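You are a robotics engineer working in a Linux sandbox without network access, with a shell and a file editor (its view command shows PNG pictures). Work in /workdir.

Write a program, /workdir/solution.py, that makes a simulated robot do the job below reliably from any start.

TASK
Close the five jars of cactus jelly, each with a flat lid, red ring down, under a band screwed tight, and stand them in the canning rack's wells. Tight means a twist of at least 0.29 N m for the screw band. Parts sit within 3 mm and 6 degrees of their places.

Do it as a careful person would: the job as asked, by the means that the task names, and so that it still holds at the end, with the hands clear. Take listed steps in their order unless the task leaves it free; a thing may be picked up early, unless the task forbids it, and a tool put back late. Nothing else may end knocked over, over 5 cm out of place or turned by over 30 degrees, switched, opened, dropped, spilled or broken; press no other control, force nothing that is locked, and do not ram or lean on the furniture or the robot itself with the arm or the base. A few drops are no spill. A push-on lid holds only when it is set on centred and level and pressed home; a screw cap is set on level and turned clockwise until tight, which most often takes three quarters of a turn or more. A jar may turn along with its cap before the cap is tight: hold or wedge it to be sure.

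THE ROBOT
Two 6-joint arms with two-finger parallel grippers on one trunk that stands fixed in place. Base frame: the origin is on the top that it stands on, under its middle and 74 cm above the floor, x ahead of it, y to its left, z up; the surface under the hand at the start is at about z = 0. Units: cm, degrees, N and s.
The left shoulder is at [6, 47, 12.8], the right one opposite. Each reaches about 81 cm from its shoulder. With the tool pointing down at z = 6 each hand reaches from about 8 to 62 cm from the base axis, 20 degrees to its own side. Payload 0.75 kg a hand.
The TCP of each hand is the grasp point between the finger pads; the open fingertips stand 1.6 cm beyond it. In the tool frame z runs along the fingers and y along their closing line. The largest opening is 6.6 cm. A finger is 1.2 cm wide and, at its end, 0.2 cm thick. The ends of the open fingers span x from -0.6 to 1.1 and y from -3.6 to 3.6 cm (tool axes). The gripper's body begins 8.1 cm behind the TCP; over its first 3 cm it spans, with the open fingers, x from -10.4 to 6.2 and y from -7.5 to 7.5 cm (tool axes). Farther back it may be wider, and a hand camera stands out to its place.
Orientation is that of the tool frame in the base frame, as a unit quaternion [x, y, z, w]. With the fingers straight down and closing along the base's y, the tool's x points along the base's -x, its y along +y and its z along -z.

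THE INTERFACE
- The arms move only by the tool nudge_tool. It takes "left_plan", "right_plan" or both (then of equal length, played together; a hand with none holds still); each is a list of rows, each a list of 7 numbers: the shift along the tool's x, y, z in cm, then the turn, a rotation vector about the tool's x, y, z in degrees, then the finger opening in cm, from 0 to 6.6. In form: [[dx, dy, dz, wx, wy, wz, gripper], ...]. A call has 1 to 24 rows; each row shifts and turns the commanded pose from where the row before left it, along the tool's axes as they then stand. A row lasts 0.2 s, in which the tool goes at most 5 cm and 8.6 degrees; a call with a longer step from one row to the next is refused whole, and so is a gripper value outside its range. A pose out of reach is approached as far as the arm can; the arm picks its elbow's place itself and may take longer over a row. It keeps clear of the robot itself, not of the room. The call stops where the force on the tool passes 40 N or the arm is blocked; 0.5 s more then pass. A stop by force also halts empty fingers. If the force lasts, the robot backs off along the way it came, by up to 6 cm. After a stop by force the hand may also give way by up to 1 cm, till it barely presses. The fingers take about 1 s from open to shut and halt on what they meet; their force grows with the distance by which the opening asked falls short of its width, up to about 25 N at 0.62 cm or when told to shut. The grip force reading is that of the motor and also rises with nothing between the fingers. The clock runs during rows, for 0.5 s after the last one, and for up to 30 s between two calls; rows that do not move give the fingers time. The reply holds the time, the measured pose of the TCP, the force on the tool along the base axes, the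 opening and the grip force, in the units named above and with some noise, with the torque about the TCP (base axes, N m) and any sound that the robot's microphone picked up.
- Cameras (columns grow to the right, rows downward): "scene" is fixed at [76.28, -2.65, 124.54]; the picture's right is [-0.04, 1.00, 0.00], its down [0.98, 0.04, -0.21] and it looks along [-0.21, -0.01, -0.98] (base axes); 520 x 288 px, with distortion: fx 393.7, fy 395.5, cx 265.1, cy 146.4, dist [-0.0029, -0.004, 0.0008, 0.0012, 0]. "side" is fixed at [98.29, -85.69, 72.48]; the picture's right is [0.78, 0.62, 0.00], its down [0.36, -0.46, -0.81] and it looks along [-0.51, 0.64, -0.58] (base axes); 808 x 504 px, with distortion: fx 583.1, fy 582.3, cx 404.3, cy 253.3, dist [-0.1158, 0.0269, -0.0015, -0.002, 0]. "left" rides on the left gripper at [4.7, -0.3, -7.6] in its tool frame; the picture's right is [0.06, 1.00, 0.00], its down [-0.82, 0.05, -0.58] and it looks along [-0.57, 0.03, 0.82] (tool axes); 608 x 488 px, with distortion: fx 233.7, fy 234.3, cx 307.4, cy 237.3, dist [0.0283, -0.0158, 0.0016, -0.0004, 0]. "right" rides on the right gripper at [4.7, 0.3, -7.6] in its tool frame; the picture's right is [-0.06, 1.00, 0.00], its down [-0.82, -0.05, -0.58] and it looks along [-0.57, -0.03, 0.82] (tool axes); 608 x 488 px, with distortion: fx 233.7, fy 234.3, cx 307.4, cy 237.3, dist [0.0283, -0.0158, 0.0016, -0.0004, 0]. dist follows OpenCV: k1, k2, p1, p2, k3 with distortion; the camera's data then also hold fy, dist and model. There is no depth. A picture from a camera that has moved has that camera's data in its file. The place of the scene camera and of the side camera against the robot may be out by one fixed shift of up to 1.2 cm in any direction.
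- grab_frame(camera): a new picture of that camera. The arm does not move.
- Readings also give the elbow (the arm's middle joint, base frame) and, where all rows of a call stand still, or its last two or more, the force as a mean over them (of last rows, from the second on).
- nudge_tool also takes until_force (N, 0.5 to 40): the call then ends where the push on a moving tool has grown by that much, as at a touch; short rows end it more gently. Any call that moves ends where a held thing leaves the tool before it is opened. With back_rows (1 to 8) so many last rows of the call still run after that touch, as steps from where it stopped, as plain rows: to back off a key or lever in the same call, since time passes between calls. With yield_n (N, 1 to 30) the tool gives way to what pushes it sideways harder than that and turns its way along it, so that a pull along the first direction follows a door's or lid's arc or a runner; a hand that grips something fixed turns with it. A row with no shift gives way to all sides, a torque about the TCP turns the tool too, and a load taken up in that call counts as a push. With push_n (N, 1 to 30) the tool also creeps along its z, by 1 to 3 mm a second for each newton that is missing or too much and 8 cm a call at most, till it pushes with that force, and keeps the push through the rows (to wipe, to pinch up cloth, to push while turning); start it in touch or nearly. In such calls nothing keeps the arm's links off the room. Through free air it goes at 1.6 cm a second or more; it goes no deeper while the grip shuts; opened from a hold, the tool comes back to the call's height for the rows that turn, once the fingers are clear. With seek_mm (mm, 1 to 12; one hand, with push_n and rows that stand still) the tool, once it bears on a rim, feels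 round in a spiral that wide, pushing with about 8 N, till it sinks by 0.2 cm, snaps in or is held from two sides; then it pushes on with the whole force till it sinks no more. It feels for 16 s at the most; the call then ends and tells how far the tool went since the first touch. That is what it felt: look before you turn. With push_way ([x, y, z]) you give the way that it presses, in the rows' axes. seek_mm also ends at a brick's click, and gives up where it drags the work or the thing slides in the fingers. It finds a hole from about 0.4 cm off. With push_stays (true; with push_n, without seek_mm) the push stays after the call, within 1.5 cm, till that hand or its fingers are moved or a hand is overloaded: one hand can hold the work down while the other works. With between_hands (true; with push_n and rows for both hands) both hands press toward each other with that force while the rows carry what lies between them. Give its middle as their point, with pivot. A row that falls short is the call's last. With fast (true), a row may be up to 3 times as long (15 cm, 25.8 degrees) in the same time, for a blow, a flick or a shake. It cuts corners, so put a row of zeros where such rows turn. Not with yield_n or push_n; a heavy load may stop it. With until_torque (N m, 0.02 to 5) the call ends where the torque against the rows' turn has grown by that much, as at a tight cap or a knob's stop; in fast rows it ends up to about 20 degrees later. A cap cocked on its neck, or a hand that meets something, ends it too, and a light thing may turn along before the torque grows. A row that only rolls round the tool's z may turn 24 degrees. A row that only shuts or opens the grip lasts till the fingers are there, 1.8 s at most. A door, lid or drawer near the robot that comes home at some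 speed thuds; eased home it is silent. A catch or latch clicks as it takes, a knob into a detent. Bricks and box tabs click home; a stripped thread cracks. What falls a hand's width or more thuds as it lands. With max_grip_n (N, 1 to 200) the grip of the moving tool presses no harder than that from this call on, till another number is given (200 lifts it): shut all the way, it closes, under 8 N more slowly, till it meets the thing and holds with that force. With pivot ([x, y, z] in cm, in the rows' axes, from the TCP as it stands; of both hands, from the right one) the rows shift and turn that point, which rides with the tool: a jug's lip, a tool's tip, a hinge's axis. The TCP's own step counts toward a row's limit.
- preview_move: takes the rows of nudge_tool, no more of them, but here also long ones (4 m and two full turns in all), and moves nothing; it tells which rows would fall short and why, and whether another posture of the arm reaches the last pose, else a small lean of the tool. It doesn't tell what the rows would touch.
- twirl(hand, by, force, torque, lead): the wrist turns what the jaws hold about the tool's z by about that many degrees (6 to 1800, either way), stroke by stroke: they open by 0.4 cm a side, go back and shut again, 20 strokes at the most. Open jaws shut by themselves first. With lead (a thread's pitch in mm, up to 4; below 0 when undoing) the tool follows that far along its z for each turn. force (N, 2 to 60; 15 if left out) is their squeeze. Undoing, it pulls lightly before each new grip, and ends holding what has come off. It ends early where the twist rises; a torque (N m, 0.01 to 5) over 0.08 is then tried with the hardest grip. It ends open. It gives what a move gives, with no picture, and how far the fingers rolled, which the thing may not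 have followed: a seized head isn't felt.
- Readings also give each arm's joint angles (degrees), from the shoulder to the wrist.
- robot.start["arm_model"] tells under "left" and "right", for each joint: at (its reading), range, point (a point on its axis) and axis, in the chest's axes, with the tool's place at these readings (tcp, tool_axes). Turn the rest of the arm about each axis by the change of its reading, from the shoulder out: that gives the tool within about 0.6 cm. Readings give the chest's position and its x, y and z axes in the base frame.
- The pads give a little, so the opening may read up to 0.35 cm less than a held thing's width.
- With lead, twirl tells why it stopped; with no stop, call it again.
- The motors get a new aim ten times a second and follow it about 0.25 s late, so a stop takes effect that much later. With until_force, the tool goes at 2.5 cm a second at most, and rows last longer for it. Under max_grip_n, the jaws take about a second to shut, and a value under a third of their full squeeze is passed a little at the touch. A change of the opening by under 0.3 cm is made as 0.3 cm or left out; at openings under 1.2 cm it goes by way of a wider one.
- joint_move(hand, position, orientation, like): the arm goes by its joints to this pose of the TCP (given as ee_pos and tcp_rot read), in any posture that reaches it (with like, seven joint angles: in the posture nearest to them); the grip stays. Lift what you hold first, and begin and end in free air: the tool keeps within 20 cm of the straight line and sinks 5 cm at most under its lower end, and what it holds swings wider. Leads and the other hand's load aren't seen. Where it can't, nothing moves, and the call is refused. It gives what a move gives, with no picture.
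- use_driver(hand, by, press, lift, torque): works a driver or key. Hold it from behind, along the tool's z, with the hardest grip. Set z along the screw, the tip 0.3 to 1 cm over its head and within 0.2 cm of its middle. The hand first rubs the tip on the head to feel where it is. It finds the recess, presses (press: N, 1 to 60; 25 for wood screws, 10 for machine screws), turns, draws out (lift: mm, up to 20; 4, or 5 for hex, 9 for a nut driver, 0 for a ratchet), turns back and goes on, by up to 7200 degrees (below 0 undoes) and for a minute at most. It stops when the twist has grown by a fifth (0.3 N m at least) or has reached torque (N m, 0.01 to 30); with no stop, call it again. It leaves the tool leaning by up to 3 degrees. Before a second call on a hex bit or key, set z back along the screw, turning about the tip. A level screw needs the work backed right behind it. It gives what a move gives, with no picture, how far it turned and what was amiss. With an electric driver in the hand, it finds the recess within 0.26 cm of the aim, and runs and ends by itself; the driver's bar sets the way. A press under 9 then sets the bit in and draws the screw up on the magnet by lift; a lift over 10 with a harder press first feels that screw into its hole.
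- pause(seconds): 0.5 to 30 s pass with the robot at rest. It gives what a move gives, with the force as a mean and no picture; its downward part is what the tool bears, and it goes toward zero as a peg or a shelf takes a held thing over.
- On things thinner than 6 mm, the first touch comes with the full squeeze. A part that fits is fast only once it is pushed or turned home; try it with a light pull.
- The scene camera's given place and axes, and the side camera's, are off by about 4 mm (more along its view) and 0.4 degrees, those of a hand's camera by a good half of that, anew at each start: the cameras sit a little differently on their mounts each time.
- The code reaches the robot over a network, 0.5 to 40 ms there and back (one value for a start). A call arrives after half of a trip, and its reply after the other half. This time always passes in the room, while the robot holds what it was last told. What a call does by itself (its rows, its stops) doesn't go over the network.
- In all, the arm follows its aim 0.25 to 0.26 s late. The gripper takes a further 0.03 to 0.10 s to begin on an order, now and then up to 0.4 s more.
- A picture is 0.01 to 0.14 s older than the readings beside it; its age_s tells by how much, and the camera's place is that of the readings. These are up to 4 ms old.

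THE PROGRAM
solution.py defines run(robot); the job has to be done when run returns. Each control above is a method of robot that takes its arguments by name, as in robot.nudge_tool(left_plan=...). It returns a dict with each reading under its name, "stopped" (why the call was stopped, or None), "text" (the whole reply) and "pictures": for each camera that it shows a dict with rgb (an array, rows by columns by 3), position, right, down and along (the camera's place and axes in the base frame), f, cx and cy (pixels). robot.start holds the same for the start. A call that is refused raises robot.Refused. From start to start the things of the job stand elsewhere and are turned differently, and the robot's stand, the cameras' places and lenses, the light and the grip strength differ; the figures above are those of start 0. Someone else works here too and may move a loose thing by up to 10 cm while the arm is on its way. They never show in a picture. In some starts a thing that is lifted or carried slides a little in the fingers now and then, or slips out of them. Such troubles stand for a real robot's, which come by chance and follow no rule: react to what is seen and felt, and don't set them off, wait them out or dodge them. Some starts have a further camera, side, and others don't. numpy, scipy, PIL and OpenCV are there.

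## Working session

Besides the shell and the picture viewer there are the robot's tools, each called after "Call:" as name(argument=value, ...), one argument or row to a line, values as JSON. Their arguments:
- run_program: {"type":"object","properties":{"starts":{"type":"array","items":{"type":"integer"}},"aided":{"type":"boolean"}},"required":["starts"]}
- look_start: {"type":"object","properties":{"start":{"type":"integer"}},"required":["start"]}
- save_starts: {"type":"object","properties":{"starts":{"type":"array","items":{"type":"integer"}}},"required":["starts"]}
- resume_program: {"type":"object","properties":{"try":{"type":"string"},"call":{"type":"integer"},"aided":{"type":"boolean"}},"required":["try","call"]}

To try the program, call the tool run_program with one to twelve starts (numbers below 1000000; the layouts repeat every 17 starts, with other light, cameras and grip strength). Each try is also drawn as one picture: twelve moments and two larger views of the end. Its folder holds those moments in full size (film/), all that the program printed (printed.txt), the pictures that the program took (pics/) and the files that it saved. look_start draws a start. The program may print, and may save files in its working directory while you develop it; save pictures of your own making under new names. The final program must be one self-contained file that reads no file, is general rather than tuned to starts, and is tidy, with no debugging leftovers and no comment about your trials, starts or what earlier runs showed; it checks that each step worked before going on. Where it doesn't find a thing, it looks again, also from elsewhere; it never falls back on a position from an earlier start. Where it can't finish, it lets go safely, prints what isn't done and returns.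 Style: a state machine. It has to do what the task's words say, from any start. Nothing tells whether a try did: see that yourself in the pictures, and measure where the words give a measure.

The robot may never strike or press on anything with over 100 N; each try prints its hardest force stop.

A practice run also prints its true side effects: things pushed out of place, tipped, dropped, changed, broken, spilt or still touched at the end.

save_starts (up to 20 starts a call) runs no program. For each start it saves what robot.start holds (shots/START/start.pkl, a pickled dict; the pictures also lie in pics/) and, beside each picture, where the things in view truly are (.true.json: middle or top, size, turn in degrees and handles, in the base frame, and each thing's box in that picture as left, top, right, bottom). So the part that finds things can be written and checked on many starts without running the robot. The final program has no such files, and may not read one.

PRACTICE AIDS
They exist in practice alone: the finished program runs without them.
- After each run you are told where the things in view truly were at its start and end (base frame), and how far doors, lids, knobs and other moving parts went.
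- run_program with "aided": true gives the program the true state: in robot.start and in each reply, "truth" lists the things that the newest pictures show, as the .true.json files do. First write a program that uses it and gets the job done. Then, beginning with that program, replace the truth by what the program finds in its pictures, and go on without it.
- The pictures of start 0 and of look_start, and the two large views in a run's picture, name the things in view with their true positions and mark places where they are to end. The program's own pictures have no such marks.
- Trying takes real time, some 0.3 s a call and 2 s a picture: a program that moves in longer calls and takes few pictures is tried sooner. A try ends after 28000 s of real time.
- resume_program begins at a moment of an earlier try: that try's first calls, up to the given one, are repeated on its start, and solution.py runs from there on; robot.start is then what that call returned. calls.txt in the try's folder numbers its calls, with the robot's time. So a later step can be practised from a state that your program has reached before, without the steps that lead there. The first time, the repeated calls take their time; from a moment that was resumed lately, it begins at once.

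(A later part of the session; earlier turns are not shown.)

```bash
cd /workdir && sed -n 1,230p src/f_job.py
```

```text
# ---------------------------------------------------------------- the job

JAR_HEIGHT, CLOSED_HEIGHT = BULK["jar"][1], BULK["closed jar"][1]
LID_RISE = 0.19  # a seated lid's top above the rim
BAND_RISE = 1.3  # a band's top above the rim, when it is well round the lid and not yet on the thread
JAR_WEIGHT, LID_SQUEEZE, SWIVEL_SQUEEZE = 4.0, 9.0, 7.0  # N
KINDS = ("jar", "lid", "band")  # in the order in which they are put together
TIGHT, MOST_STROKES = 0.29, 8  # N m, and tries to reach it
MOST_TROUBLES, MOST_SETBACKS = 40, 8  # in all, and without any progress between them
# How far from its top a jar is gripped: standing open, standing closed, lying by the neck, lying by the body.
NECK_GRIP, BAND_GRIP, MOUTH_GRIP, BODY_GRIP = 0.75, 1.7, 1.7, 4.5
ROLL_BY = 2.5  # a lying jar that has no room round it
RAISED_PITCH = 42.0  # of a hand that has raised a lying jar
ROOT_PITCHES, YAWS = (32.0, 44.0, 54.0, 62.0, 70.0, 75.0), (0, 10, -10, 20, -20, 30, -30)
# Views for calibration: ahead, aside, distance, pitch, roll and yaw.
VIEWS = [(-6, -6, 28, 0, 0, 0), (-4, 6, 26, 0, 60, 0), (0, 0, 24, 5, 130, 0), (0, -3, 24, 10, 60, 0), (8, 0, 26, 30, 0, 0),
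         (0, -3, 24, 15, -60, 0), (-2, 2, 24, 5, -130, 0), (-3, -2, 22, 22, -55, 35), (-2, -3, 22, 28, 0, -30)]
# Where missing parts are looked for, from the middle of the mat or the board: ahead, and outward.
SEARCH = [(-3, 0), (-22, 14), (-24, -3), (-6, 20), (10, 20), (8, -9), (8, 9), (-12, -9), (0, -22), (-12, -24)]


class Grip:
    """Where a point of the tool goes, counted from the top of a part, and how the tool is turned.

    Its stops are the places that it passes there: how far ahead, and how far up."""

    def __init__(self, point, offset, r, stops=((0.0, 0.0), (0.0, 3.0)), up=UP):
        self.point, self.offset, self.r = point, offset, r
        self.ahead = unit(cross(r[:, 1], UP))
        self.stops = [offset + ahead * self.ahead + rise * up for ahead, rise in stops]


def lid_grips(yaw, normal, height):
    """A lid is wider than the fingertips open, so they come down beyond its middle and draw back round it."""
    for off, pitch in itertools.product((0, 20, -20, 40, -40), (40, 32, 46, 22)):
        tilt = swing(UP, normal)
        r = tilt @ attitude(yaw + off, pitch)
        depth = np.clip(height - 3.3 * abs(r[2, 1]) + 0.05, 0.3, 1.25)
        beyond_middle = max((depth - 0.1) * np.tan((pitch + 11.3) * RADIAN) + 0.15, 0.8 + 0.55 * (depth - 0.3))
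        yield Grip(HEEL, tilt @ (beyond_middle * heading(yaw + off) - depth * UP), r, ((0.0, 0.0), (1.7, 0.0), (1.7, 3.0)))


def band_grips(yaw, normal):
    """A band is pinched by its wall."""
    for off, pitch, side in itertools.product((0, 25, -25, 50, -50), (15, 3, 27), (1, -1)):
        r = swing(UP, normal) @ attitude(yaw + off, pitch)
        yield Grip(PAD, -side * 3.25 * r[:, 1] - (0.55 - 0.5 * np.sin(pitch * RADIAN)) * normal, r)


def neck_grips(yaw, pitch):
    return [Grip(WAIST, -NECK_GRIP * UP, attitude(yaw + off, pitch), ((0.0, 0.0), (0.0, 3.2))) for off in YAWS]


def mouth_grips(jar):
    """The fingers come down before the mouth of a lying jar, as low as they can, and slide onto the neck."""
    for bank, pitch in itertools.product((0, 3, -3, 7, -7, 13, -13, 19, -19), (8, 0, 16)):
        r = turn(jar.normal, bank) @ attitude(bearing(jar.normal), pitch)
        low = min(3.3 * abs(r[2, 1]) - 0.7, 0.0)
        yield Grip(WAIST, -MOUTH_GRIP * jar.normal, r, ((2.1, 4.2), (2.1, 1.9), (2.1, low), (0.0, low), (0.0, 0.0)))


def raisings(jar, grip, goal, last_yaw):
    """Ways to stand a lying jar up, as places of its neck and attitudes: round its foot, off the table, and round to a goal."""
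    yaw, across, swivel = bearing(jar.normal), grip.r[:, 1], angle_between(grip.r[:, 2], -jar.normal) - RAISED_PITCH
    edge, nearest = jar.foot + 0.6 * jar.normal + 3.39 * cross(across, jar.normal), wrap(last_yaw - yaw)
    arc = [edge + turn(across, -swivel * k / 3) @ (jar.centre + grip.offset - edge) for k in (1, 2, 3)]
    for by, share in itertools.product((nearest, nearest - np.copysign(360, nearest)), (0, 0.2, 0.4)):
        places = [at_height(arc[-1], jar.centre[2] + 7.6), *np.linspace(at_height(arc[-1], goal[2]), goal, 4)]
        turns = [attitude(yaw + by * part, RAISED_PITCH) for part in np.linspace(share, 1, 5)]
        yield [(at, grip.r) for at in arc] + list(zip(places, turns))


def body_grips(jar):
    """The fingers come down behind the foot of a lying jar and slide along its body as low as they can.

    Their leading edges lean over the jar, and so roll it into the middle."""
    for bank, pitch in itertools.product((0, 4, -4, 8, -8, 13, -13), (-10, -3, 5)):
        r, up = (turn(jar.normal, bank) @ v for v in (attitude(bearing(jar.normal), pitch), UP))
        tips = (box((TIP_FRONT, TIP_BACK), (-3.4, 3.4), (TIP_Z, TIP_Z), 7) - BLADE) @ r.T
        low, end = (0.25 - BULK["jar"][0] - tips[:, 2].min()) / up[2], BODY_GRIP - BULK[jar.kind][1] - 2.0 - (tips @ jar.normal).max()
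        stops = ((end, 6.6), (end, 2.6), (end, low), (0.45 * end, low), (0.0, low), (0.0, low / 3))
        yield Grip(BLADE, -BODY_GRIP * jar.normal, r, stops, up)


def rolling_pushes(jar, way, yaw):
    """The shut fingertips come down beside a lying jar, above its axis, and roll it this way."""
    for along, off, pitch in itertools.product((0, 2, -2, 3.5, -3.5), (0, 45, -45, 90, -90), (8, 25)):
        grip = Grip(PAD, jar.middle - jar.centre + along * jar.normal + 1.2 * UP, attitude(yaw + off, pitch))
        grip.stops = [grip.offset + aside * way + up * UP for aside, up in ((-4.9, 4.0), (-4.9, 0.0), (ROLL_BY - 3.6, 0.0), (-2.5, 4.0))]
        yield grip


def root_grips(yaw, pitch):
    """A closed jar is wider than the fingertips open, so they come down beyond it and their roots take its band."""
    return [Grip(ROOT, -BAND_GRIP * UP, attitude(yaw + off, pitch), ((0.0, 0.0), (0.0, 4.6))) for off in YAWS]


def crowding(gap):
    """The cost of having no more room than this."""
    return np.exp(-1.5 * np.maximum(gap, -5.0))


def levelled(r, held):
    """The tool's axes, turned so that what it holds is level."""
    return swing(r @ held.normal, UP) @ r


def seen_well(part, quality=0.4):
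    return part.quality > quality and part.shown > 0.3


class Work(Part):
    """The jar that is being closed: the kind of part that is uppermost on it, and how far its band has been turned."""
    lost = False  # DEV

    def __init__(self, centre):
        super().__init__("jar", centre)
        self.top, self.strokes, self.tight, self.lost = "jar", 0, False, False


class Job:
    """The states of the job. Each does one step, checks it, and gives the state that comes next."""

    def __init__(self, robot):
        self.link, self.room = Link(robot), Room()
        self.arms = self.left, self.right = [Arm(self.link, hand, self.room) for hand in ("left", "right")]
        self.room.fit(Shot(robot.start["pictures"]["scene"]), [arm.shoulder for arm in self.arms])
        self.busy = self.left  # the arm that worked last
        self.station = None  # the spot of the mat where the jars are closed
        self.work = None
        self.stowed = {}  # the closed jars, by their wells
        self.tried = []  # the ways to the rack that have been begun with the jar in work
        self.free_twists = []  # what it takes to turn a band that is still loose
        self.troubles = self.setbacks = self.slack_bands = 0

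    def run(self, state):
        while state:
            checkpoint(self, state)  # DEV
            try:
                state = state()
            except Trouble as trouble:
                state = self.recover(trouble)

    @property
    def change(self):
        """A step that has failed is tried again from another side."""
        return (0, 0, 12, -12, 22, -22)[self.setbacks % 6]

    # ------------------------------------------------------------ looking

    def make_way_for(self, arm):
        """One arm works at a time; the other waits on its own side."""
        (self.left if arm is self.right else self.right).park()
        self.busy = arm
        return arm

    def scene(self):
        return Shot(self.link.call("grab_frame", camera="scene")["pictures"]["scene"])

    def domain(self, arm):
        """The fixture that an arm takes its parts from, and their kinds."""
        return (self.room.mat, ("lid", "band")) if arm is self.left else (self.room.board, ("jar",))

    def loose(self, kind):
        return [part for part in self.room.of_kind(kind) if part is not self.work]

    def missing(self, kind):
        """How many parts of a kind must be lying loose without being known."""
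        used = self.work is not None and KINDS.index(kind) <= KINDS.index(self.work.top)
        held = kind != "jar" and self.left.held is not None and self.left.held.kind == kind
        lying = len(self.loose("lying jar")) if kind == "jar" else 0
        return WELLS - len(self.stowed) - used - held - lying - len(self.loose(kind))

    def notice(self, shot, kinds):
        """Takes note of the loose parts that a picture shows near by. One too many is one that has been moved."""
        self.room.hide_card(shot)
        taken = [jar for jar in (self.work, *self.stowed.values()) if jar]
        found = [part for part in parts_in(shot, kinds, USUAL_TOP[kinds[0]] - 0.5) if part.shown > 0.55
                 and size(part.centre - shot.origin) < 40 and all(apart(part.centre, jar.centre) > 6 for jar in taken)
                 and (part.kind != "jar" or abs(part.foot[2] - self.room.floor(part.foot)) < 1.5)]
        new = [part for part in found if all(apart(part.centre, known.centre) > 3.5 for known in self.loose(part.kind))]
        for part in found:
            self.room.learn(part)
        for part in new:
            tell(self, "new", part)  # DEV
            unseen = [known for known in self.loose(part.kind) if known not in found and apart(known.centre, part.centre) < 12]
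            if unseen and self.missing(part.kind) < 0:
                self.room.forget(min(unseen, key=lambda known: apart(known.centre, part.centre)))
        if "jar" in kinds and self.missing("jar") > 0:
            for jar in self.lying_in(shot, "lying jar", taken):
                tell(self, "new", jar)  # DEV
                self.room.learn(jar)

    def lying_in(self, shot, kind, taken):
        shot = shot.copy()
        for jar in (*taken, *self.loose("jar")):
            shot.hide_ahead(jar.outline(), 3)
        return lying_jars_in(shot, kind, self.room.floor)

    def search(self, arm):
        """Looks over an arm's side of the top, from place after place, till all its parts are known."""
        fixture, kinds = self.domain(arm)
        for ahead, outward in SEARCH:
            if max(map(self.missing, kinds)) > 0:
                place = fixture.world([ahead, outward * np.sign(arm.shoulder[1]), USUAL_TOP[kinds[0]] - 1])
                if shot := self.make_way_for(arm).try_view(place, 22, 10 if ahead > -20 else -4, yaw=self.change):
                    self.notice(shot, kinds)

    def calibrate(self, arm):
        """Learns the errors of an arm's readings, and where its parts are. Gives the rack's turn."""
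        room, (fixture, kinds) = self.room, self.domain(arm)
        axes = turn(UP, arm.facing(fixture.origin))
        middle = at_height(arm.shoulder, USUAL_TOP[kinds[0]]) + min(apart(arm.shoulder, fixture.origin), 45) * axes[:, 0]
        shots = [arm.view(middle + axes @ [ahead, aside, 0], *pose, study_fingers=True) for ahead, aside, *pose in VIEWS]
        for shot in shots:
            room.hide_card(shot)
        adjust(arm, shots, kinds)
        rack = room.rack
        for distance, pitch in ((24, 25), (20, 46)):
            shot = arm.view(at_height(rack.origin, WELL_HEIGHT), distance, pitch)
            rack = find_rack(shot, rack, 4.0)
            for k, well in wells_in(shot, rack).items():
                arm.note(shot, ("well", k), wells_of(rack)[k] - rack.origin + room.rack.origin, well)
        places = arm.model.calibrate()
        wells = {key[1]: at for key, at in places.items() if key[0] == "well"}
        if len(wells) < 3:
            raise Trouble("the rack's wells are not seen")
        log("calibrated", arm.hand, len(arm.model.sightings), arm.model.error, arm.model.fitness, len(wells), rack.yaw)  # DEV
```

```bash
cd /workdir && sed -n 230,450p src/f_job.py
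```

```text
        log("calibrated", arm.hand, len(arm.model.sightings), arm.model.error, arm.model.fitness, len(wells), rack.yaw)  # DEV
        arm.park()
        for key, at in places.items():
            if key[0] in kinds:
                room.learn(Part(key[0], at))
        return rack_through(wells, np.ones(len(wells)), rack).yaw

    def examine(self, shot, part, reach=2.5):
        """Finds a part again in a picture from close by. Where it is gone, notes what is seen instead."""
        found = locate_tilted(shot, locate(shot, part.kind, part.centre, part.normal, reach, 0.6 * reach, 8.0))
        self.room.forget(part)
        tell(self, "examine", found)  # DEV
        if seen_well(found) and abs(found.centre[2] - part.centre[2]) < 1.8:
            if reach < 2 or kind_by_colour(shot, found.centre, found.normal) in (part.kind, None):
                return self.room.learn(found)
        self.notice(shot, ("jar",) if part.kind == "jar" else ("lid", "band"))
        raise Trouble(f"the {part.kind} is not where it was")

    def measure_hold(self, arm, shot):
        """Finds how a part sits in the fingers, where it may have slid or swivelled, and masks it in the picture."""
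        (p, r), held, fits = shot.tool, arm.held, []
        guess = held.moved(p, r)
        searches = [partial(locate_held, shot, held, 0.6, 6), partial(locate_held, shot, held, 1.5, 36)]
        if held.kind in ("lid", "band"):
            searches.insert(0, lambda: locate(shot, held.kind, guess.centre, guess.normal, 1.2, 0.8, 10.0).moved(-r.T @ p, r.T))
        for search in searches:
            found = search()
            log("hold", found.kind, "q %.2f %.2f" % (found.quality, found.shown), "moved", r @ (found.centre - held.centre), "%.1f" % angle_between(found.normal, held.normal), "w", arm.width, arm.read("finger_force"), "ahead/up", ((r @ (found.centre - HEEL)) @ np.array([cross(r[:, 1], UP), UP]).T), arm.touches(found))  # DEV
            unmoved = size(found.centre - held.centre) < 0.35 and angle_between(found.normal, held.normal) < 4
            fits += [found] if seen_well(found, 0.45 if arm.load else 0.22 if unmoved else 0.34) and arm.touches(found) else []
            if fits and fits[-1].quality > 0.45:
                break
        if fits:
            arm.held = max(fits, key=lambda fit: fit.quality - 0.04 * size(fit.centre - held.centre))
            tell(self, "hold", arm.held.moved(p, r))  # DEV
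            shot.hide(arm.held.moved(p, r).outline(), 4)
        return bool(fits)

    def check_hold(self, arm):
        shot = arm.look()
        if not (arm.gripping and (self.measure_hold(arm, shot) or arm.load)):
            raise Trouble(f"the {arm.held.kind} does not sit in the fingers as it should")
        return shot

    def top_in(self, shot, reach):
        """The top of the jar in work, if a picture shows it standing within this reach of its last place."""
        jar, others = self.work, [*self.stowed.values(), *self.loose("jar")]
        self.room.hide_card(shot)
        tops = [top for top in parts_in(shot, ("band",) if jar.tight else KINDS, jar.centre[2] + 0.4)
                if abs(top.centre[2] - jar.centre[2]) < 2.5 and apart(top.centre, jar.centre) < reach
                and all(apart(top.centre, other.centre) > 5 for other in others)]
        return min(tops, key=lambda top: apart(top.centre, jar.centre), default=None)

    def top_of_work(self, arm):
        """The part that is uppermost on the jar in work, and the picture that shows it."""
        jar = self.work
        for distance, pitch in ((15, 20), (26, 15)):
            shot = arm.view(jar.centre, distance, pitch, yaw=self.change)
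            if top := self.top_in(shot, 12):
                log("work shows", top.kind, "off %.2f rise %.2f lean %.1f" % (apart(top.centre, jar.centre), top.centre[2] - jar.centre[2], top.lean))  # DEV
                tell(self, "top", top)  # DEV
                return top, shot
        jar.lost = True
        raise Trouble("the jar in work is not seen")

    def place_work(self, at, lost=False):
        """Takes note of where the jar in work stands. An open one that is off the mat is to be fetched anew."""
        jar = self.work
        jar.centre, jar.lost = at_height(at, self.room.floor(at) + JAR_HEIGHT), lost
        self.room.forget(jar)
        self.room.parts.append(jar)
        if jar.top == "jar" and not lost and self.room.mat.inside(at, MAT_SIZE) < 2.5:
            self.work = None

    # ------------------------------------------------------------ planning

    def room_for(self, arm, part, grip, spare=()):
        """How much room an arm has in a grip, and on the last bit of the way to it."""
        postures = [arm.posture(grip.point, part.centre + stop, grip.r) for stop in grip.stops]
        return min(-np.inf if q is None else min(arm.room_at(q, (part, *spare)), arm.ease(q)) for q in postures)

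    def best_grip(self, arm, parts, grips, spare=(), enough=0.75 * BERTH):
        """The first of these parts and its grips that has enough room, or else the one with the most."""
        tried = []
        for part in parts:
            for grip in grips(part):
                tried.append((self.room_for(arm, part, grip, spare), part, grip))
                if tried[-1][0] > enough:
                    return part, grip
        gap, part, grip = max(tried, key=lambda option: option[0], default=(-1, None, None))
        log("  ! little room", arm.hand, "%.2f" % gap)  # DEV
        if gap < -min(0.1 * self.setbacks, 0.4):
            raise Trouble(f"the {arm.hand} hand has no room to take the next part" if tried else "a part is missing")
        return part, grip

    def jar_in(self, well):
        return Part("closed jar", at_height(wells_of(self.room.rack)[well], RACK_FLOOR + CLOSED_HEIGHT))

    def waiting_jars(self):
        """The open jars in the order in which they are taken: those that crowd the rack go first."""
        return sorted(self.loose("jar"), key=lambda jar: apart(jar.centre, self.room.rack.origin))

    def gaps_round(self, jar):
        """By arm and pitch, the room in each grip on a closed jar: to the card, each well's jar and each waiting jar."""
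        others, tables = [*map(self.jar_in, range(WELLS)), *self.waiting_jars()], {}
        for arm, pitch in itertools.product((self.left, self.right), ROOT_PITCHES):
            table = [np.full(1 + len(others), -np.inf)]
            for grip in root_grips(arm.facing(jar.centre), pitch):
                postures = [arm.posture(grip.point, jar.centre + stop, grip.r) for stop in grip.stops]
                if all(q is not None for q in postures):
                    points = np.vstack([arm.bulk(q) for q in postures])
                    gaps = [self.room.card_distance(points) - 0.5, *(other.distance(points).min() + 0.3 for other in others)]
                    table.append(np.minimum(gaps, min(map(arm.ease, postures))))
            tables[arm, pitch] = np.array(table)
        return tables

    def next_move(self, closed_jar, stands_in):
        """Plans the least crowded way to fill the rack, and gives its first move: the well, the arm and its pitch.

        A jar that neither arm can take all the way is handed over in a well that both reach."""
        free, waiting = set(range(WELLS)) - set(self.stowed), 1 + WELLS + np.arange(len(self.waiting_jars()))
        places = {well: self.gaps_round(self.jar_in(well)) for well in free}
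        places.update(here=self.gaps_round(closed_jar), station=self.gaps_round(Part("closed jar", self.station + CLOSED_HEIGHT * UP)))

        @cache
        def move(source, well, filled):
            standing = [0, *(1 + k for k in (*self.stowed, *filled)), *waiting[len(filled):]]
            costs = {way: 0.15 + 0.3 * (way[1] / 70) ** 6 + 0.6 * (source == "here") * self.tried.count((well, *way))
                     + sum(crowding(places[end][way][:, standing].min(1).max()) for end in (source, well)) for way in places[well]}
            way = min(costs, key=costs.get)
            return 0.0 if source == "here" and well == stands_in else costs[way], well, *way

        def filling(well, filled):
            source = "station" if filled else "here"
            ways = [[move(source, well, filled)]] + [[move(source, via, filled), move(via, well, filled)] for via in free - filled - {well, stands_in if not filled else None}]
            return min(ways, key=cost)

        def cost(moves):
            return sum(step[0] for step in moves)

        plan = min(([step for n, well in enumerate(order) for step in filling(well, frozenset(order[:n]))]
                    for order in itertools.permutations(free)), key=cost)
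        log("plan", [("%.2f" % c, w, a.hand[0], int(p)) for c, w, a, p in plan])  # DEV
        return plan[0][1:]

    def room_to_deliver(self, arm, spot, pitch):
        jar = Part("jar", spot + JAR_HEIGHT * UP)
        return max(self.room_for(arm, jar, grip, self.room.parts) for grip in neck_grips(arm.facing(spot), pitch)[:5])

    def station_cost(self, spot):
        if self.left.posture(PAD, spot + 17 * UP, attitude(self.left.facing(spot))) is None:
            return np.inf
        lids = sorted(apart(lid.centre, spot) for lid in self.loose("lid")) + [np.inf] * 2
        gaps = [2 * (lids[0] - 6.5), lids[1] - 10.5, max(self.room_to_deliver(self.right, spot, pitch) for pitch in (45, 50, 55))]
        return crowding(np.array(gaps)).sum() + 0.1 * len(self.bands_near(spot))

    def bands_near(self, spot):
        return [band for band in self.loose("band") if apart(band.centre, spot) < 8.5]

    def free_spot(self, arm):
        """The spot of an arm's mat or board with the most room round it."""
        fixture, extent, room, reach = (self.room.mat, MAT_SIZE, 11.0, 42) if arm is self.left else (self.room.board, BOARD_SIZE, 18.0, 48)
        spots = fixture.world(box(*np.outer(np.array(extent) / 2 - 4.6, [-1, 1]), (MAT_TOP, MAT_TOP)))
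        others = [self.station, self.station + 2 * EY, self.room.rack.origin, *(part.middle for part in self.room.parts)]
        return max(spots, key=lambda spot: min(room, *(apart(spot, at) for at in others)) - 0.03 * abs(apart(spot, arm.shoulder) - reach))

    def carrying_attitude(self, arm, place):
        """The tool's axes for setting down what it holds, from the side that has room; a jar may lean a little for reach."""
        held, options = arm.held, []
        level = arm.pose[1] if held.kind == "closed jar" else levelled(arm.pose[1], held)
        yaw, top = arm.facing(place) - bearing(cross(level[:, 1], UP)), Part(held.kind, place + BULK[held.kind][1] * UP)
        for lean, off in itertools.product((0, 3, 6) if arm.load else (0,), (*YAWS, 40, -40)):
            grip = Grip(held.centre, 0 * UP, turn(UP, yaw + off) @ turn(level[:, 1], -lean) @ level)
            with arm.unladen():
                options.append((min(self.room_for(arm, top, grip, [self.work]), 0.75 * BERTH) - 0.2 * lean, grip.r))
        return max(options, key=lambda option: option[0])[1]

    # ------------------------------------------------------------ getting ready

    def survey(self):
        for arm in (self.right, self.left):
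            arm.park()
        self.room.fit(self.scene(), [arm.shoulder for arm in self.arms])
        yaws = [self.calibrate(arm) for arm in self.arms]
        if apart(self.room.rack_in(self.scene()).origin, self.room.rack.origin) > 1.0:
            raise Trouble("the rack has been moved")
        self.room.rack = Spot(*self.room.rack.origin[:2], yaws[-1])
        log("rack", self.room.rack.origin, yaws)  # DEV
        for arm in (self.right, self.left):
            self.search(arm)
        return self.choose_station

    def choose_station(self):
        """The jars are closed near the corner of the mat that both hands reach; the mat keeps them from turning."""
        corner = np.array([3.8, 3.8, 0.0]) - np.array([*MAT_SIZE, 0.0]) / 2
        spots = [self.room.mat.world(corner + [x, y, MAT_TOP]) for x in (0, 1.5, 3.5, 6) for y in (0, 2)]
        self.station = min(spots, key=self.station_cost)
        log("station", self.station, len(self.room.parts))  # DEV
        return self.next_step

    def next_step(self):
        """Goes on with the jar in work, or else makes room for the next one and fetches it."""
        if self.work:
            return self.find_work if self.work.lost else self.inspect_closed_jar if self.work.tight else self.inspect_station
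        if len(self.stowed) == WELLS:
            return self.finish
        for jar in sorted(self.loose("lying jar"), key=lambda jar: -jar.middle[1]):
            if not self.loose("jar") or jar.middle[1] > self.room.rack.origin[1] - RACK_RADIUS:
                return partial(self.stand_up, jar)
        if not self.loose("jar"):
            return self.look_for_jars
        if self.left.held and self.left.held.kind == "band":
            return self.put_aside
        for band in self.bands_near(self.station):
            if not self.left.held:
                return partial(self.take_band, band, self.put_aside)
        crowded = any(apart(lid.centre, self.station) < 14 for lid in self.loose("lid"))
        return self.take_lid if crowded and not self.left.held else self.take_jar

    def set_down(self, arm, spot):
        """Stands what an arm holds on a spot and takes the hand away. Gives the part as it then stands."""
```

```bash
cd /workdir && sed -n 450,680p src/f_job.py
```

```text
        """Stands what an arm holds on a spot and takes the hand away. Gives the part as it then stands."""
        def top(r):
            return spot - UP * ((np.vstack([arm.held.outline(), FINGER]) - arm.held.centre) @ r[2]).min()

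        kind, r = arm.held.kind, self.carrying_attitude(arm, spot)
        arm.travel(arm.held.centre, top(r) + 3 * UP, r)
        if kind != "closed jar" and self.measure_hold(arm, arm.look()):
            r = self.carrying_attitude(arm, spot)
        arm.put(arm.held.centre, top(r) + 0.6 * UP, r, step=0.8, exact=0.2)
        arm.put(arm.held.centre, top(r) + (0.1 - 0.09 * arm.load) * UP, step=0.25, learn=False)
        self.leave(arm, spot)
        return Part(kind, spot + BULK[kind][1] * UP)

    def leave(self, arm, spot=None):
        """Lets go of what has been set down, and takes the fingers off it the way they came."""
        held, load, ahead = arm.held, arm.load, unit(cross(arm.aim[1][:, 1], UP))
        if load:
            arm.load = 0.0
            arm.shift(0.1 * UP, learn=False)
        arm.let_go(2.0 if held.kind == "band" else OPEN)
        if held.kind == "closed jar":
            arm.shift(0.2 * ahead + 0.2 * UP, step=0.3, exact=0.2)
        if held.kind == "lid":
            arm.shift(-min(0.4, arm.pose[0][2] + arm.pose[1][2] @ HEEL - self.room.floor(arm.pose[0])) * UP, step=0.3, learn=False)
        arm.shift(1.5 * (ahead if held.kind == "lid" else UP), step=0.5, learn=False)
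        arm.shift((3.8 if held.kind == "closed jar" else 3.2) * UP, step=0.9)
        if held.kind != "band" and arm.fingers(5.6, force=LID_SQUEEZE) > 5.9:
            arm.held, arm.load = held, load
            if load:
                arm.fingers(5.0)
            raise Trouble(f"the {held.kind} has stayed in the fingers")
        if load:
            self.place_work(spot)
            arm.open()

    def put_aside(self):
        self.room.learn(self.set_down(self.make_way_for(self.left), self.free_spot(self.left)))
        return self.next_step

    # ------------------------------------------------------------ the open jar

    def look_for_jars(self):
        self.search(self.right)
        if not self.loose("jar") and not self.loose("lying jar"):
            raise Trouble("no further jar is seen")
        return self.next_step

    def find_work(self):
        """The jar in work has fallen or has been moved. Looks where it was last, then over the whole top."""
        if self.left.held:
            return self.put_aside
        jar, kind = self.work, "lying closed jar" if self.work.strokes else "lying jar"
        places = sorted([at_height(jar.centre, 4), *box((22, 62), (-54, 54), (4, 4), 20)], key=lambda place: apart(place, jar.centre))
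        for arm in sorted(self.arms, key=lambda arm: arm is not self.busy):
            for place in [place for place in places if place is places[0] or 25 < apart(place, arm.shoulder) < 64]:
                shot = self.make_way_for(arm).try_view(place, 25, 8, yaw=self.change)
                if shot and (top := self.top_in(shot, np.inf)):
                    jar.top = top.kind
                    self.place_work(top.centre)
                    return self.next_step
                for lying in self.lying_in(shot, kind, [*self.stowed.values(), *self.loose("lying jar")]) if shot else ():
                    tell(self, "found", lying)  # DEV
                    self.room.forget(jar)
                    self.work = jar if jar.strokes else None
                    return partial(self.stand_up, self.room.learn(lying))
        raise Trouble("the jar in work is not found")

    def examine_lying(self, shot, jar, reach):
        found = locate_lying(shot, jar.kind, jar.middle, bearing(jar.normal), self.room.floor(jar.middle), reach)
        tell(self, "lying", found)  # DEV
        self.room.forget(jar)
        if not seen_well(found, 0.33) or reach > 1 and mouth_shows(shot, found) < mouth_shows(shot, Part(jar.kind, found.foot, -found.normal)):
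            raise Trouble("the lying jar is not where it was")
        return self.room.learn(found)

    def stand_up(self, jar):
        """The nearer hand takes a lying jar by its neck if that is bare and has room round it, or else by its body."""
        arm = min(self.arms, key=lambda arm: apart(arm.shoulder, jar.middle))
        if arm.held:
            return self.put_aside
        self.make_way_for(arm).open()
        jar = self.examine_lying(arm.view(jar.middle - 3 * heading(arm.facing(jar.middle)), 22, 3, yaw=self.change), jar, 2.0)
        if jar.kind == "lying jar" and any(self.room_for(arm, jar, grip) > 0 for grip in mouth_grips(jar)):
            return partial(self.raise_by_neck, arm, jar)
        if any(self.room_for(arm, jar, grip) > 0 for grip in body_grips(jar)):
            return partial(self.take_by_body, arm, jar)
        self.roll_clear(arm, jar)
        raise Trouble("the fingers had no room round the lying jar")

    def roll_clear(self, arm, jar):
        def room_after(way):
            rolled = jar.moved(ROLL_BY * way, np.eye(3))
            return max(self.room_for(arm, rolled, grip, [jar]) for grip in body_grips(rolled))

        way = max(cross(UP, jar.normal), cross(jar.normal, UP), key=room_after)
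        arm.fingers(0.0)
        grip = self.best_grip(arm, [jar], lambda jar: rolling_pushes(jar, way, arm.facing(jar.middle)))[1]
        above, *sweep = jar.centre + grip.stops
        arm.travel(PAD, above, grip.r, exact=0.2)
        for at, step in zip(sweep, (0.6, 0.15, 0.6)):
            arm.put(PAD, at, step=step)
        tell(self, "rolled", jar, True)  # DEV
        self.room.forget(jar)

    def raise_by_neck(self, arm, jar):
        """The jar is held lightly and swivels as its neck is raised. Then it is gripped and stood on the board or the mat."""
        grip = self.best_grip(arm, [jar], mouth_grips)[1]
        arm.travel(WAIST, jar.centre - 3.5 * jar.normal - 7.5 * grip.r[:, 2], grip.r, exact=0.15)
        jar = self.examine_lying(arm.look(), jar, 1.0)
        grip, spot = self.best_grip(arm, [jar], mouth_grips)[1], self.free_spot(arm) if arm is self.right else self.station
        above, *slide, neck = jar.centre + grip.stops + self.change / 60 * grip.r[:, 1]
        arm.put(WAIST, above, grip.r, step=1.0)
        others = [other.outline()[:, 2].max() for other in self.room.of_kind("jar", "closed jar", "lying jar") if other is not jar]
        ways = raisings(jar, grip, at_height(spot, max([2.5, *others]) + JAR_HEIGHT + 0.5), arm.facing(spot))
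        way = max(ways, key=lambda way: min(arm.room_along(WAIST, way, [jar]), 0.6))
        log("way", arm.room_along(WAIST, way, [jar]), [(at, round(bearing(r[:, 2]))) for at, r in way], to_vector(grip.r @ attitude(bearing(jar.normal)).T))  # DEV
        for at, exact in zip([*slide, neck], (0.06, 0.08, None, None)):
            arm.put(WAIST, at, step=0.35, exact=exact)
            log("at", arm.pose[0] + arm.pose[1] @ WAIST - at, arm.read("contact_force"), arm.q)  # DEV
        if arm.fingers(5.0, force=SWIVEL_SQUEEZE) < 5.8:
            raise Trouble("the fingers have missed the jar's neck")
        self.room.forget(jar)
        for at, r in way[:3]:
            arm.put(WAIST, at, r, step=0.4, spin_step=2.5, learn=False)
            log("w", arm.width, arm.read("finger_force"), arm.pose[0] + arm.pose[1] @ WAIST - at)  # DEV
        arm.fingers(4.5)
        arm.load = JAR_WEIGHT
        arm.put(WAIST, *way[3], step=0.4, spin_step=2.5, learn=False)
        self.work = Work(way[3][0])
        arm.hold(Part("jar", way[3][0] + MOUTH_GRIP * UP), JAR_WEIGHT)
        self.check_hold(arm)
        for at, r in way[4:]:
            arm.put(WAIST, at, r, step=1.2, spin_step=5.0)
        self.set_down(arm, spot)
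        return self.next_step

    def take_by_body(self, arm, jar):
        grip = self.best_grip(arm, [jar], body_grips)[1]
        log("grip", to_vector(attitude(bearing(jar.normal)).T @ grip.r), (grip.stops[0] - grip.offset) @ jar.normal, self.room_for(arm, jar, grip))  # DEV
        arm.travel(BLADE, jar.centre + grip.stops[0], grip.r, exact=0.12)
        jar = self.examine_lying(arm.look(), jar, 1.0)
        *behind, halfway, along, middle = jar.centre + grip.stops[1:] + self.change / 100 * grip.r[:, 1]
        for at, step in zip(behind, (0.7, 0.35)):
            arm.put(BLADE, at, step=step, exact=0.06)
        for at, exact in ((halfway, 0.12), (along, None)):
            arm.put(BLADE, at, step=0.35, exact=exact)
            foot = locate(arm.look(), "jar's foot", jar.foot, -jar.normal, 0.9, 0.6, 5.0)
            log("foot", (foot.centre - jar.foot) @ turn(UP, bearing(jar.normal)), foot.quality, foot.shown)  # DEV
            tell(self, "    ", jar)  # DEV
            if not seen_well(foot, 0.5):
                arm.put(BLADE, behind[-1], step=0.5)
                raise Trouble("the fingers have pushed the lying jar along")
        arm.put(BLADE, middle, step=0.35)
        if arm.fingers(5.0) < 5.9:
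            raise Trouble("the fingers have missed the lying jar")
        tell(self, "gripped", jar, True)  # DEV
        self.room.forget(jar)
        self.work = self.work or Work(jar.middle)
        arm.hold(Part("closed jar" if self.work.strokes else "jar", jar.centre, jar.normal), JAR_WEIGHT)
        arm.shift(3 * UP, step=0.6)
        return partial(self.bring_jar, arm)

    def upend(self, arm, spot):
        """Sets a jar that is held across the fingers on the edge of its foot, and lets it swivel upright round that edge."""
        def grips(_):
            for pitch, off in itertools.product((56, 62, 50), YAWS):
                grip = Grip(BLADE, -BODY_GRIP * UP, attitude(arm.facing(spot) + off, pitch))
                edge, slant = 3.0 * grip.ahead - height * UP, angle_between(grip.r @ held.normal, UP)
                arc = [edge + turn(grip.r[:, 1], slant * k / 3) @ (grip.offset - edge) for k in (3, 2, 1, 0)]
                grip.stops = [arc[0] + 2.5 * UP, *arc, arc[-1] + 3.3 * grip.r[:, 2], arc[-1] + 3.3 * grip.r[:, 2] + 7.5 * UP]
                yield grip

        held, height = arm.held, BULK[arm.held.kind][1]
        jar = Part(held.kind, spot + height * UP)
        with arm.unladen():
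            grip = self.best_grip(arm, [jar], grips)[1]
        above, *arc, beyond_it, clear = jar.centre + grip.stops
        arm.travel(BLADE, above, grip.r, exact=0.2)
        tell(self, "slanted", arm.carried, True)  # DEV
        arm.put(BLADE, arc[0] - 0.3 * UP, step=0.35, learn=False)
        arm.load = 0.0
        arm.fingers(5.0, force=SWIVEL_SQUEEZE)
        for at in arc[1:]:
            arm.put(BLADE, at - 0.2 * UP, step=0.3, learn=False)
            log("swivel", arm.pose[0] + arm.pose[1] @ BLADE - at, arm.read("contact_force"), arm.width, arm.read("finger_force"))  # DEV
            tell(self, "swivel", jar, True)  # DEV
        arm.let_go()
        self.place_work(spot)
        arm.put(BLADE, beyond_it, step=0.4, learn=False)
        arm.put(BLADE, clear, step=0.6)
        tell(self, "upright", jar, True)  # DEV

    def take_jar(self):
        arm = self.make_way_for(self.right)
        rooms = {pitch: min(self.room_to_deliver(arm, self.station, pitch), BERTH) for pitch in (45, 40, 50, 55, 60)}
        pitches = sorted(rooms, key=lambda pitch: -rooms[pitch])[:3]

        def grips(jar):
            return [grip for pitch in pitches for grip in neck_grips(arm.facing(jar.centre) + self.change, pitch)]

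        arm.open()
        jar = self.best_grip(arm, self.waiting_jars(), grips)[0]
        shot = arm.view(jar.centre, 18, 22, yaw=self.change)
        self.notice(shot, ("jar",))
        jar, grip = self.best_grip(arm, [self.examine(shot, self.room.at(jar))], grips)
        arm.travel(WAIST, jar.centre - 2 * grip.ahead + 4 * UP, grip.r, exact=0.15)
        jar = self.examine(arm.look(), jar, 1.2)
        arm.put(WAIST, jar.centre + 1.7 * UP, step=0.7, exact=0.06)
        arm.put(WAIST, jar.centre + 0.3 * UP, step=0.35, exact=0.1)
        arm.put(WAIST, jar.centre + grip.offset, step=0.3)
        log("at", arm.pose[0] + arm.pose[1] @ WAIST - jar.centre - grip.offset, arm.read("contact_force"))  # DEV
        if arm.fingers(5.0) < 5.8:
            raise Trouble("the fingers have missed the jar's neck")
        self.room.forget(jar)
        self.work = Work(jar.centre)
        arm.hold(Part("jar", jar.centre), JAR_WEIGHT)
        arm.shift(3 * UP, step=1.0)
        self.check_hold(arm)
        return partial(self.bring_jar, arm)

    def bring_jar(self, arm, back=False):
        """Stands a jar on the station, or back on the board where the right hand can't take it there."""
        across = arm.held.normal[2] > -0.2
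        back = arm is self.right and (back or across or self.work.strokes)
        spot = self.free_spot(arm) if back else self.station
        if across:
            self.upend(arm, spot)
        else:
            self.set_down(arm, spot)
        if not back and not self.work.strokes:
            self.setbacks = 0
```

```bash
cd /workdir && sed -n 680,900p src/f_job.py
```

```text
            self.setbacks = 0
        return self.next_step

    # ------------------------------------------------------------ closing it

    def inspect_station(self):
        """Sees how far the jar in work has got, and whether the last part sits right."""
        arm, jar = self.make_way_for(self.left), self.work
        if not arm.held:
            arm.open()
        top, shot = self.top_of_work(arm)
        off = apart(top.centre, jar.centre)
        if off > 3:
            self.place_work(top.centre)
            return self.next_step
        rise = top.centre[2] - jar.centre[2]
        if KINDS.index(top.kind) > KINDS.index(jar.top):
            self.setbacks = 0
        jar.top, held = top.kind, arm.held and arm.held.kind
        if top.kind == "jar":
            jar.centre = top.centre
            return {None: self.take_lid, "lid": self.set_lid}.get(held, self.put_aside)
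        if top.kind == "lid":
            if rise < 0.3 and off < 0.8:
                jar.centre, off = at_height(top.centre, jar.centre[2]), 0.0
            if off < 0.3 and top.lean < 4:
                return {None: self.take_band, "band": self.set_band}.get(held, self.put_aside)
            return self.put_aside if held else partial(self.nudge_lid if off > 0.3 and self.setbacks < 3 else self.take_lid, top)
        if held:
            return self.put_aside
        bare = colour_shares(shot, top.centre, top.normal, [0.6, 1.4, 2.1])[0] > 0.3
        if not jar.strokes and (bare or top.lean > 6 or off > 0.8):
            return partial(self.take_band, top)
        jar.centre = at_height(top.centre, jar.centre[2])
        jar.tight = jar.tight and rise < 0.75
        return self.inspect_closed_jar if jar.tight else partial(self.tighten, top)

    def choose(self, kind, part, grips):
        """The given part, or else the loose one nearest to the station, and a grip on it."""
        self.make_way_for(self.left).open()
        if part is None and not self.loose(kind):
            self.search(self.left)
        parts = [part] if part else sorted(self.loose(kind), key=lambda part: apart(part.centre, self.station))
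        return self.best_grip(self.left, parts, grips, self.under(part))

    def under(self, part):
        """The jar that a part lies on, if any."""
        return [self.work] if part and self.work and apart(part.centre, self.work.centre) < 4 else []

    def recheck(self, part, reach=2.5):
        """Looks at a lid or band from where the hand is. One that lies on the jar is not a loose part."""
        shot = self.left.look()
        if self.under(part):
            found = locate_tilted(shot, locate(shot, part.kind, part.centre, part.normal, 1.2, 0.8, 8.0))
            return found if seen_well(found) else part
        return self.examine(shot, part, reach)

    def take_lid(self, lid=None):
        def grips(lid):
            """A lid that lies askew on the jar is best taken along the way that it has strayed."""
            normal, height = lid.normal if lid.lean > 4 else UP, max(lid.centre[2] - self.room.floor(lid.centre), 0.36)
            if self.under(lid):
                strayed = wrap(2 * (bearing(self.work.centre - lid.centre) - arm.facing(lid.centre))) / 2
                yield from itertools.islice(lid_grips(arm.facing(lid.centre) + strayed, normal, 0.8), 4)
            yield from lid_grips(arm.facing(lid.centre) + self.change, normal, 0.36 if self.under(lid) else height)

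        arm = self.left
        lid, grip = self.choose("lid", lid, grips)
        arm.travel(HEEL, lid.centre + 3.2 * UP, grip.r)
        lid = self.recheck(lid)
        grip = self.best_grip(arm, [lid], grips, self.under(lid))[1]
        at, beyond_it = lid.centre + grip.offset, 1.7 * unit(cross(grip.r[:, 1], lid.normal))
        arm.put(HEEL, at + beyond_it + 1.6 * UP, grip.r, step=1.0, exact=0.1)
        arm.put(HEEL, at + beyond_it, step=0.5, exact=0.1)
        arm.put(HEEL, at, step=0.4)
        log("at", arm.pose[0] + arm.pose[1] @ HEEL - at, arm.read("contact_force"))  # DEV
        if not 6.0 < arm.fingers(5.6, force=LID_SQUEEZE) < 6.4:
            log("w", arm.width)  # DEV
            arm.open()
            arm.put(HEEL, at + beyond_it, step=0.4)
            raise Trouble("the fingers have missed the lid")
        self.room.forget(lid)
        arm.hold(lid)
        arm.shift(3 * UP, step=1.0)
        if 1.2 < lid.centre[2] - self.room.floor(lid.centre) < 2.2:
            self.room.learn(Part("puck", lid.foot))
        self.check_hold(arm)
        return self.set_lid if self.work else self.next_step

    def nudge_lid(self, lid):
        """A lid that overhangs the rim is pushed toward the middle with the shut fingertips, till it drops into its seat."""
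        def pushes(lid):
            for way, pitch in itertools.product((inward, -inward), (0, 10)):
                grip = Grip(PAD, jar.centre - lid.centre - 0.45 * UP, attitude(bearing(way), pitch - 10 * (way is not inward)))
                tips = box((TIP_FRONT, TIP_BACK), (0, 0), (TIP_Z, TIP_Z)) - PAD
                home, out = 3.4 + (tips @ grip.r.T @ inward).max(), apart(lid.centre, jar.centre) + 0.8
                grip.stops = [grip.offset - (home + off) * inward + up * UP for off, up in ((out, 3), (out, 0), (0, 0), (1, 0), (1, 4))]
                yield grip

        arm, jar, inward = self.left, self.work, unit(at_height(self.work.centre - lid.centre, 0))
        arm.fingers(0.0)
        grip = self.best_grip(arm, [lid], pushes, [jar])[1]
        above, *push = lid.centre + grip.stops
        arm.travel(PAD, above, grip.r, exact=0.1)
        for at, step, exact in zip(push, (0.6, 0.15, 0.4, 0.8), (0.08, 0.1, None, None)):
            arm.put(PAD, at, step=step, exact=exact)
            log("nudge", arm.pose[0] + arm.pose[1] @ PAD - at, arm.read("contact_force"))  # DEV
        self.setbacks += 1
        return self.inspect_station

    def over_jar(self, kind):
        """Brings the held part over the jar, and measures both; the jar shows a top of this kind."""
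        arm, top = self.left, self.work.centre
        r = self.carrying_attitude(arm, top)
        ahead = 1.5 if kind == "lid" else 5.0 - 0.115 * angle_between(r[:, 2], -UP)
        arm.travel(arm.held.centre, top + 4.2 * UP + ahead * cross(r[:, 1], UP), r, exact=0.2)
        expected = top + (kind == "lid") * LID_RISE * UP
        found = locate(self.check_hold(arm), kind, expected, UP, 1.0, 0.4, 2.0)
        log("under it", found.centre - top, "q %.2f %.2f" % (found.quality, found.shown))  # DEV
        if found.quality < 0.42 or found.shown < 0.12 or abs(found.centre[2] - expected[2]) > 0.35:
            raise Trouble("the jar is not where it was")
        self.work.centre = at_height(found.centre, top[2])

    def lower_on_jar(self, height, above, beside=0.0):
        """Levels the held part a little above the jar, and lowers it till its top is this much higher than the rim."""
        arm, top = self.left, self.work.centre + beside + height * UP
        arm.put(arm.held.centre, top + (above + 0.5) * UP, levelled(arm.aim[1], arm.held), step=0.8)
        arm.put(arm.held.centre, top + above * UP, step=0.25, exact=0.05)
        log("above", arm.carried.centre - top - above * UP)  # DEV
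        arm.put(arm.held.centre, top, step=0.3, learn=False)
        log("lowered", arm.carried.centre - top, arm.read("contact_force"))  # DEV

    def set_lid(self):
        arm = self.left
        self.over_jar("jar")
        self.lower_on_jar(LID_RISE + 0.1, 1.4)
        self.leave(arm)
        return self.inspect_station

    def take_band(self, band=None, then=None):
        def grips(band):
            return band_grips(arm.facing(band.centre) + self.change, band.normal)

        arm = self.left
        band, grip = self.choose("band", band, grips)
        arm.travel(PAD, band.centre + 4.5 * UP + 0.5 * grip.ahead, grip.r)
        band = self.recheck(band)
        arm.opening = 2.6
        grip = self.best_grip(arm, [band], grips, self.under(band))[1]
        arm.travel(PAD, band.centre + grip.offset + 2 * band.normal, grip.r, (band, *self.under(band)), exact=0.12)
        arm.put(PAD, band.centre + grip.offset, step=0.6, exact=0.08)
        if not 0.4 < arm.fingers(0.0) < 1.3:
            log("w", arm.width)  # DEV
            raise Trouble("the fingers have missed the band's wall")
        self.room.forget(band)
        arm.hold(band)
        arm.shift(3 * UP, step=1.0)
        self.check_hold(arm)
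        return then or (self.inspect_station if self.under(band) else self.set_band)

    def set_band(self):
        """A band fits the lid closely. Where its wall comes to rest on the lid, it is lifted and tried a little to one side."""
        arm = self.left
        for beside in (0 * UP, 0 * UP, *0.13 * spokes(UP, 3)):
            self.over_jar("lid")
            self.lower_on_jar(BAND_RISE, 0.8, beside)
            self.check_hold(arm)
            log("set", beside, arm.carried.centre - self.work.centre, "%.1f" % arm.carried.lean, arm.read("contact_force"))  # DEV
            if arm.carried.foot[2] + 3.45 * np.sin(arm.carried.lean * RADIAN) < self.work.centre[2] + LID_RISE - 0.22:
                self.leave(arm)
                return self.inspect_station
            arm.shift(1.6 * UP, step=0.5, learn=False)
        raise Trouble("the band catches on the lid")

    def tighten(self, band):
        """One stroke of the wrist. Where the fingertips have slid on a band that is down, they take a firmer hold."""
        jar = self.work
        if jar.strokes >= MOST_STROKES:
            jar.tight, self.slack_bands = True, self.slack_bands + 1
            return self.inspect_closed_jar
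        down = jar.strokes > 1 and band.centre[2] - jar.centre[2] < 0.65
        stroke = (WedgedStroke if down and jar.strokes % 4 else Stroke)(self.left, band, not jar.strokes, self.free_twists)
        stroke.press()
        jar.strokes += 1
        twist = stroke.turn()
        jar.tight = twist > TIGHT
        if jar.tight:
            print(f"Band {len(self.stowed) + 1} has taken a twist of {twist:.2f} N m.")
        return self.inspect_station

    # ------------------------------------------------------------ standing it in the rack

    def take_closed_jar(self, well, arm, pitch):
        self.tried.append((well, arm, pitch))
        self.make_way_for(arm).open()
        self.check_rack(arm, well)
        jar = Part("closed jar", self.work.centre + (CLOSED_HEIGHT - JAR_HEIGHT) * UP)
        grip = self.best_grip(arm, [jar], lambda jar: root_grips(arm.facing(jar.centre), pitch), (self.work, self.room.rack))[1]
        clear = max(grip.r[2] @ (ROOT - PAD), 0.0)
        for back, up, reach, spare in ((6.0, 5.0, 2.0, []), (0.07 * (pitch - 30), max(2.5, 0.15 * pitch - 6.8), 0.8, [self.work])):
            arm.travel(ROOT, jar.centre - back * grip.ahead + (clear + up) * UP, grip.r, spare, exact=0.15)
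            band = locate(arm.look(), "band", jar.centre, UP, reach, 0.4 * reach, 2.0)
            log("closed", band.centre - jar.centre, "q %.2f %.2f" % (band.quality, band.shown))  # DEV
            if not seen_well(band):
                raise Trouble("the closed jar is not where it was")
            jar.centre = band.centre
        arm.put(ROOT, jar.centre + (clear + 0.3) * UP, step=0.7, exact=0.06)
        arm.put(ROOT, jar.centre + 0.3 * UP, step=0.35, exact=0.1)
        arm.put(ROOT, jar.centre + grip.offset, step=0.3)
        log("at", arm.pose[0] + arm.pose[1] @ ROOT - jar.centre - grip.offset, arm.read("contact_force"))  # DEV
        if not 5.9 < arm.fingers(5.0) < 6.5:
            log("w", arm.width)  # DEV
            raise Trouble("the fingers have missed the closed jar")
        self.room.forget(self.work)
        arm.hold(jar, JAR_WEIGHT)
        arm.held.centre -= EY * arm.held.centre[1]
        arm.shift(4.2 * UP, step=0.6)
        return partial(self.stow, arm, well, pitch)

    def check_rack(self, arm, well):
        """Measures the rack from where the hand will come to this well; if it has been moved, finds it again."""
```

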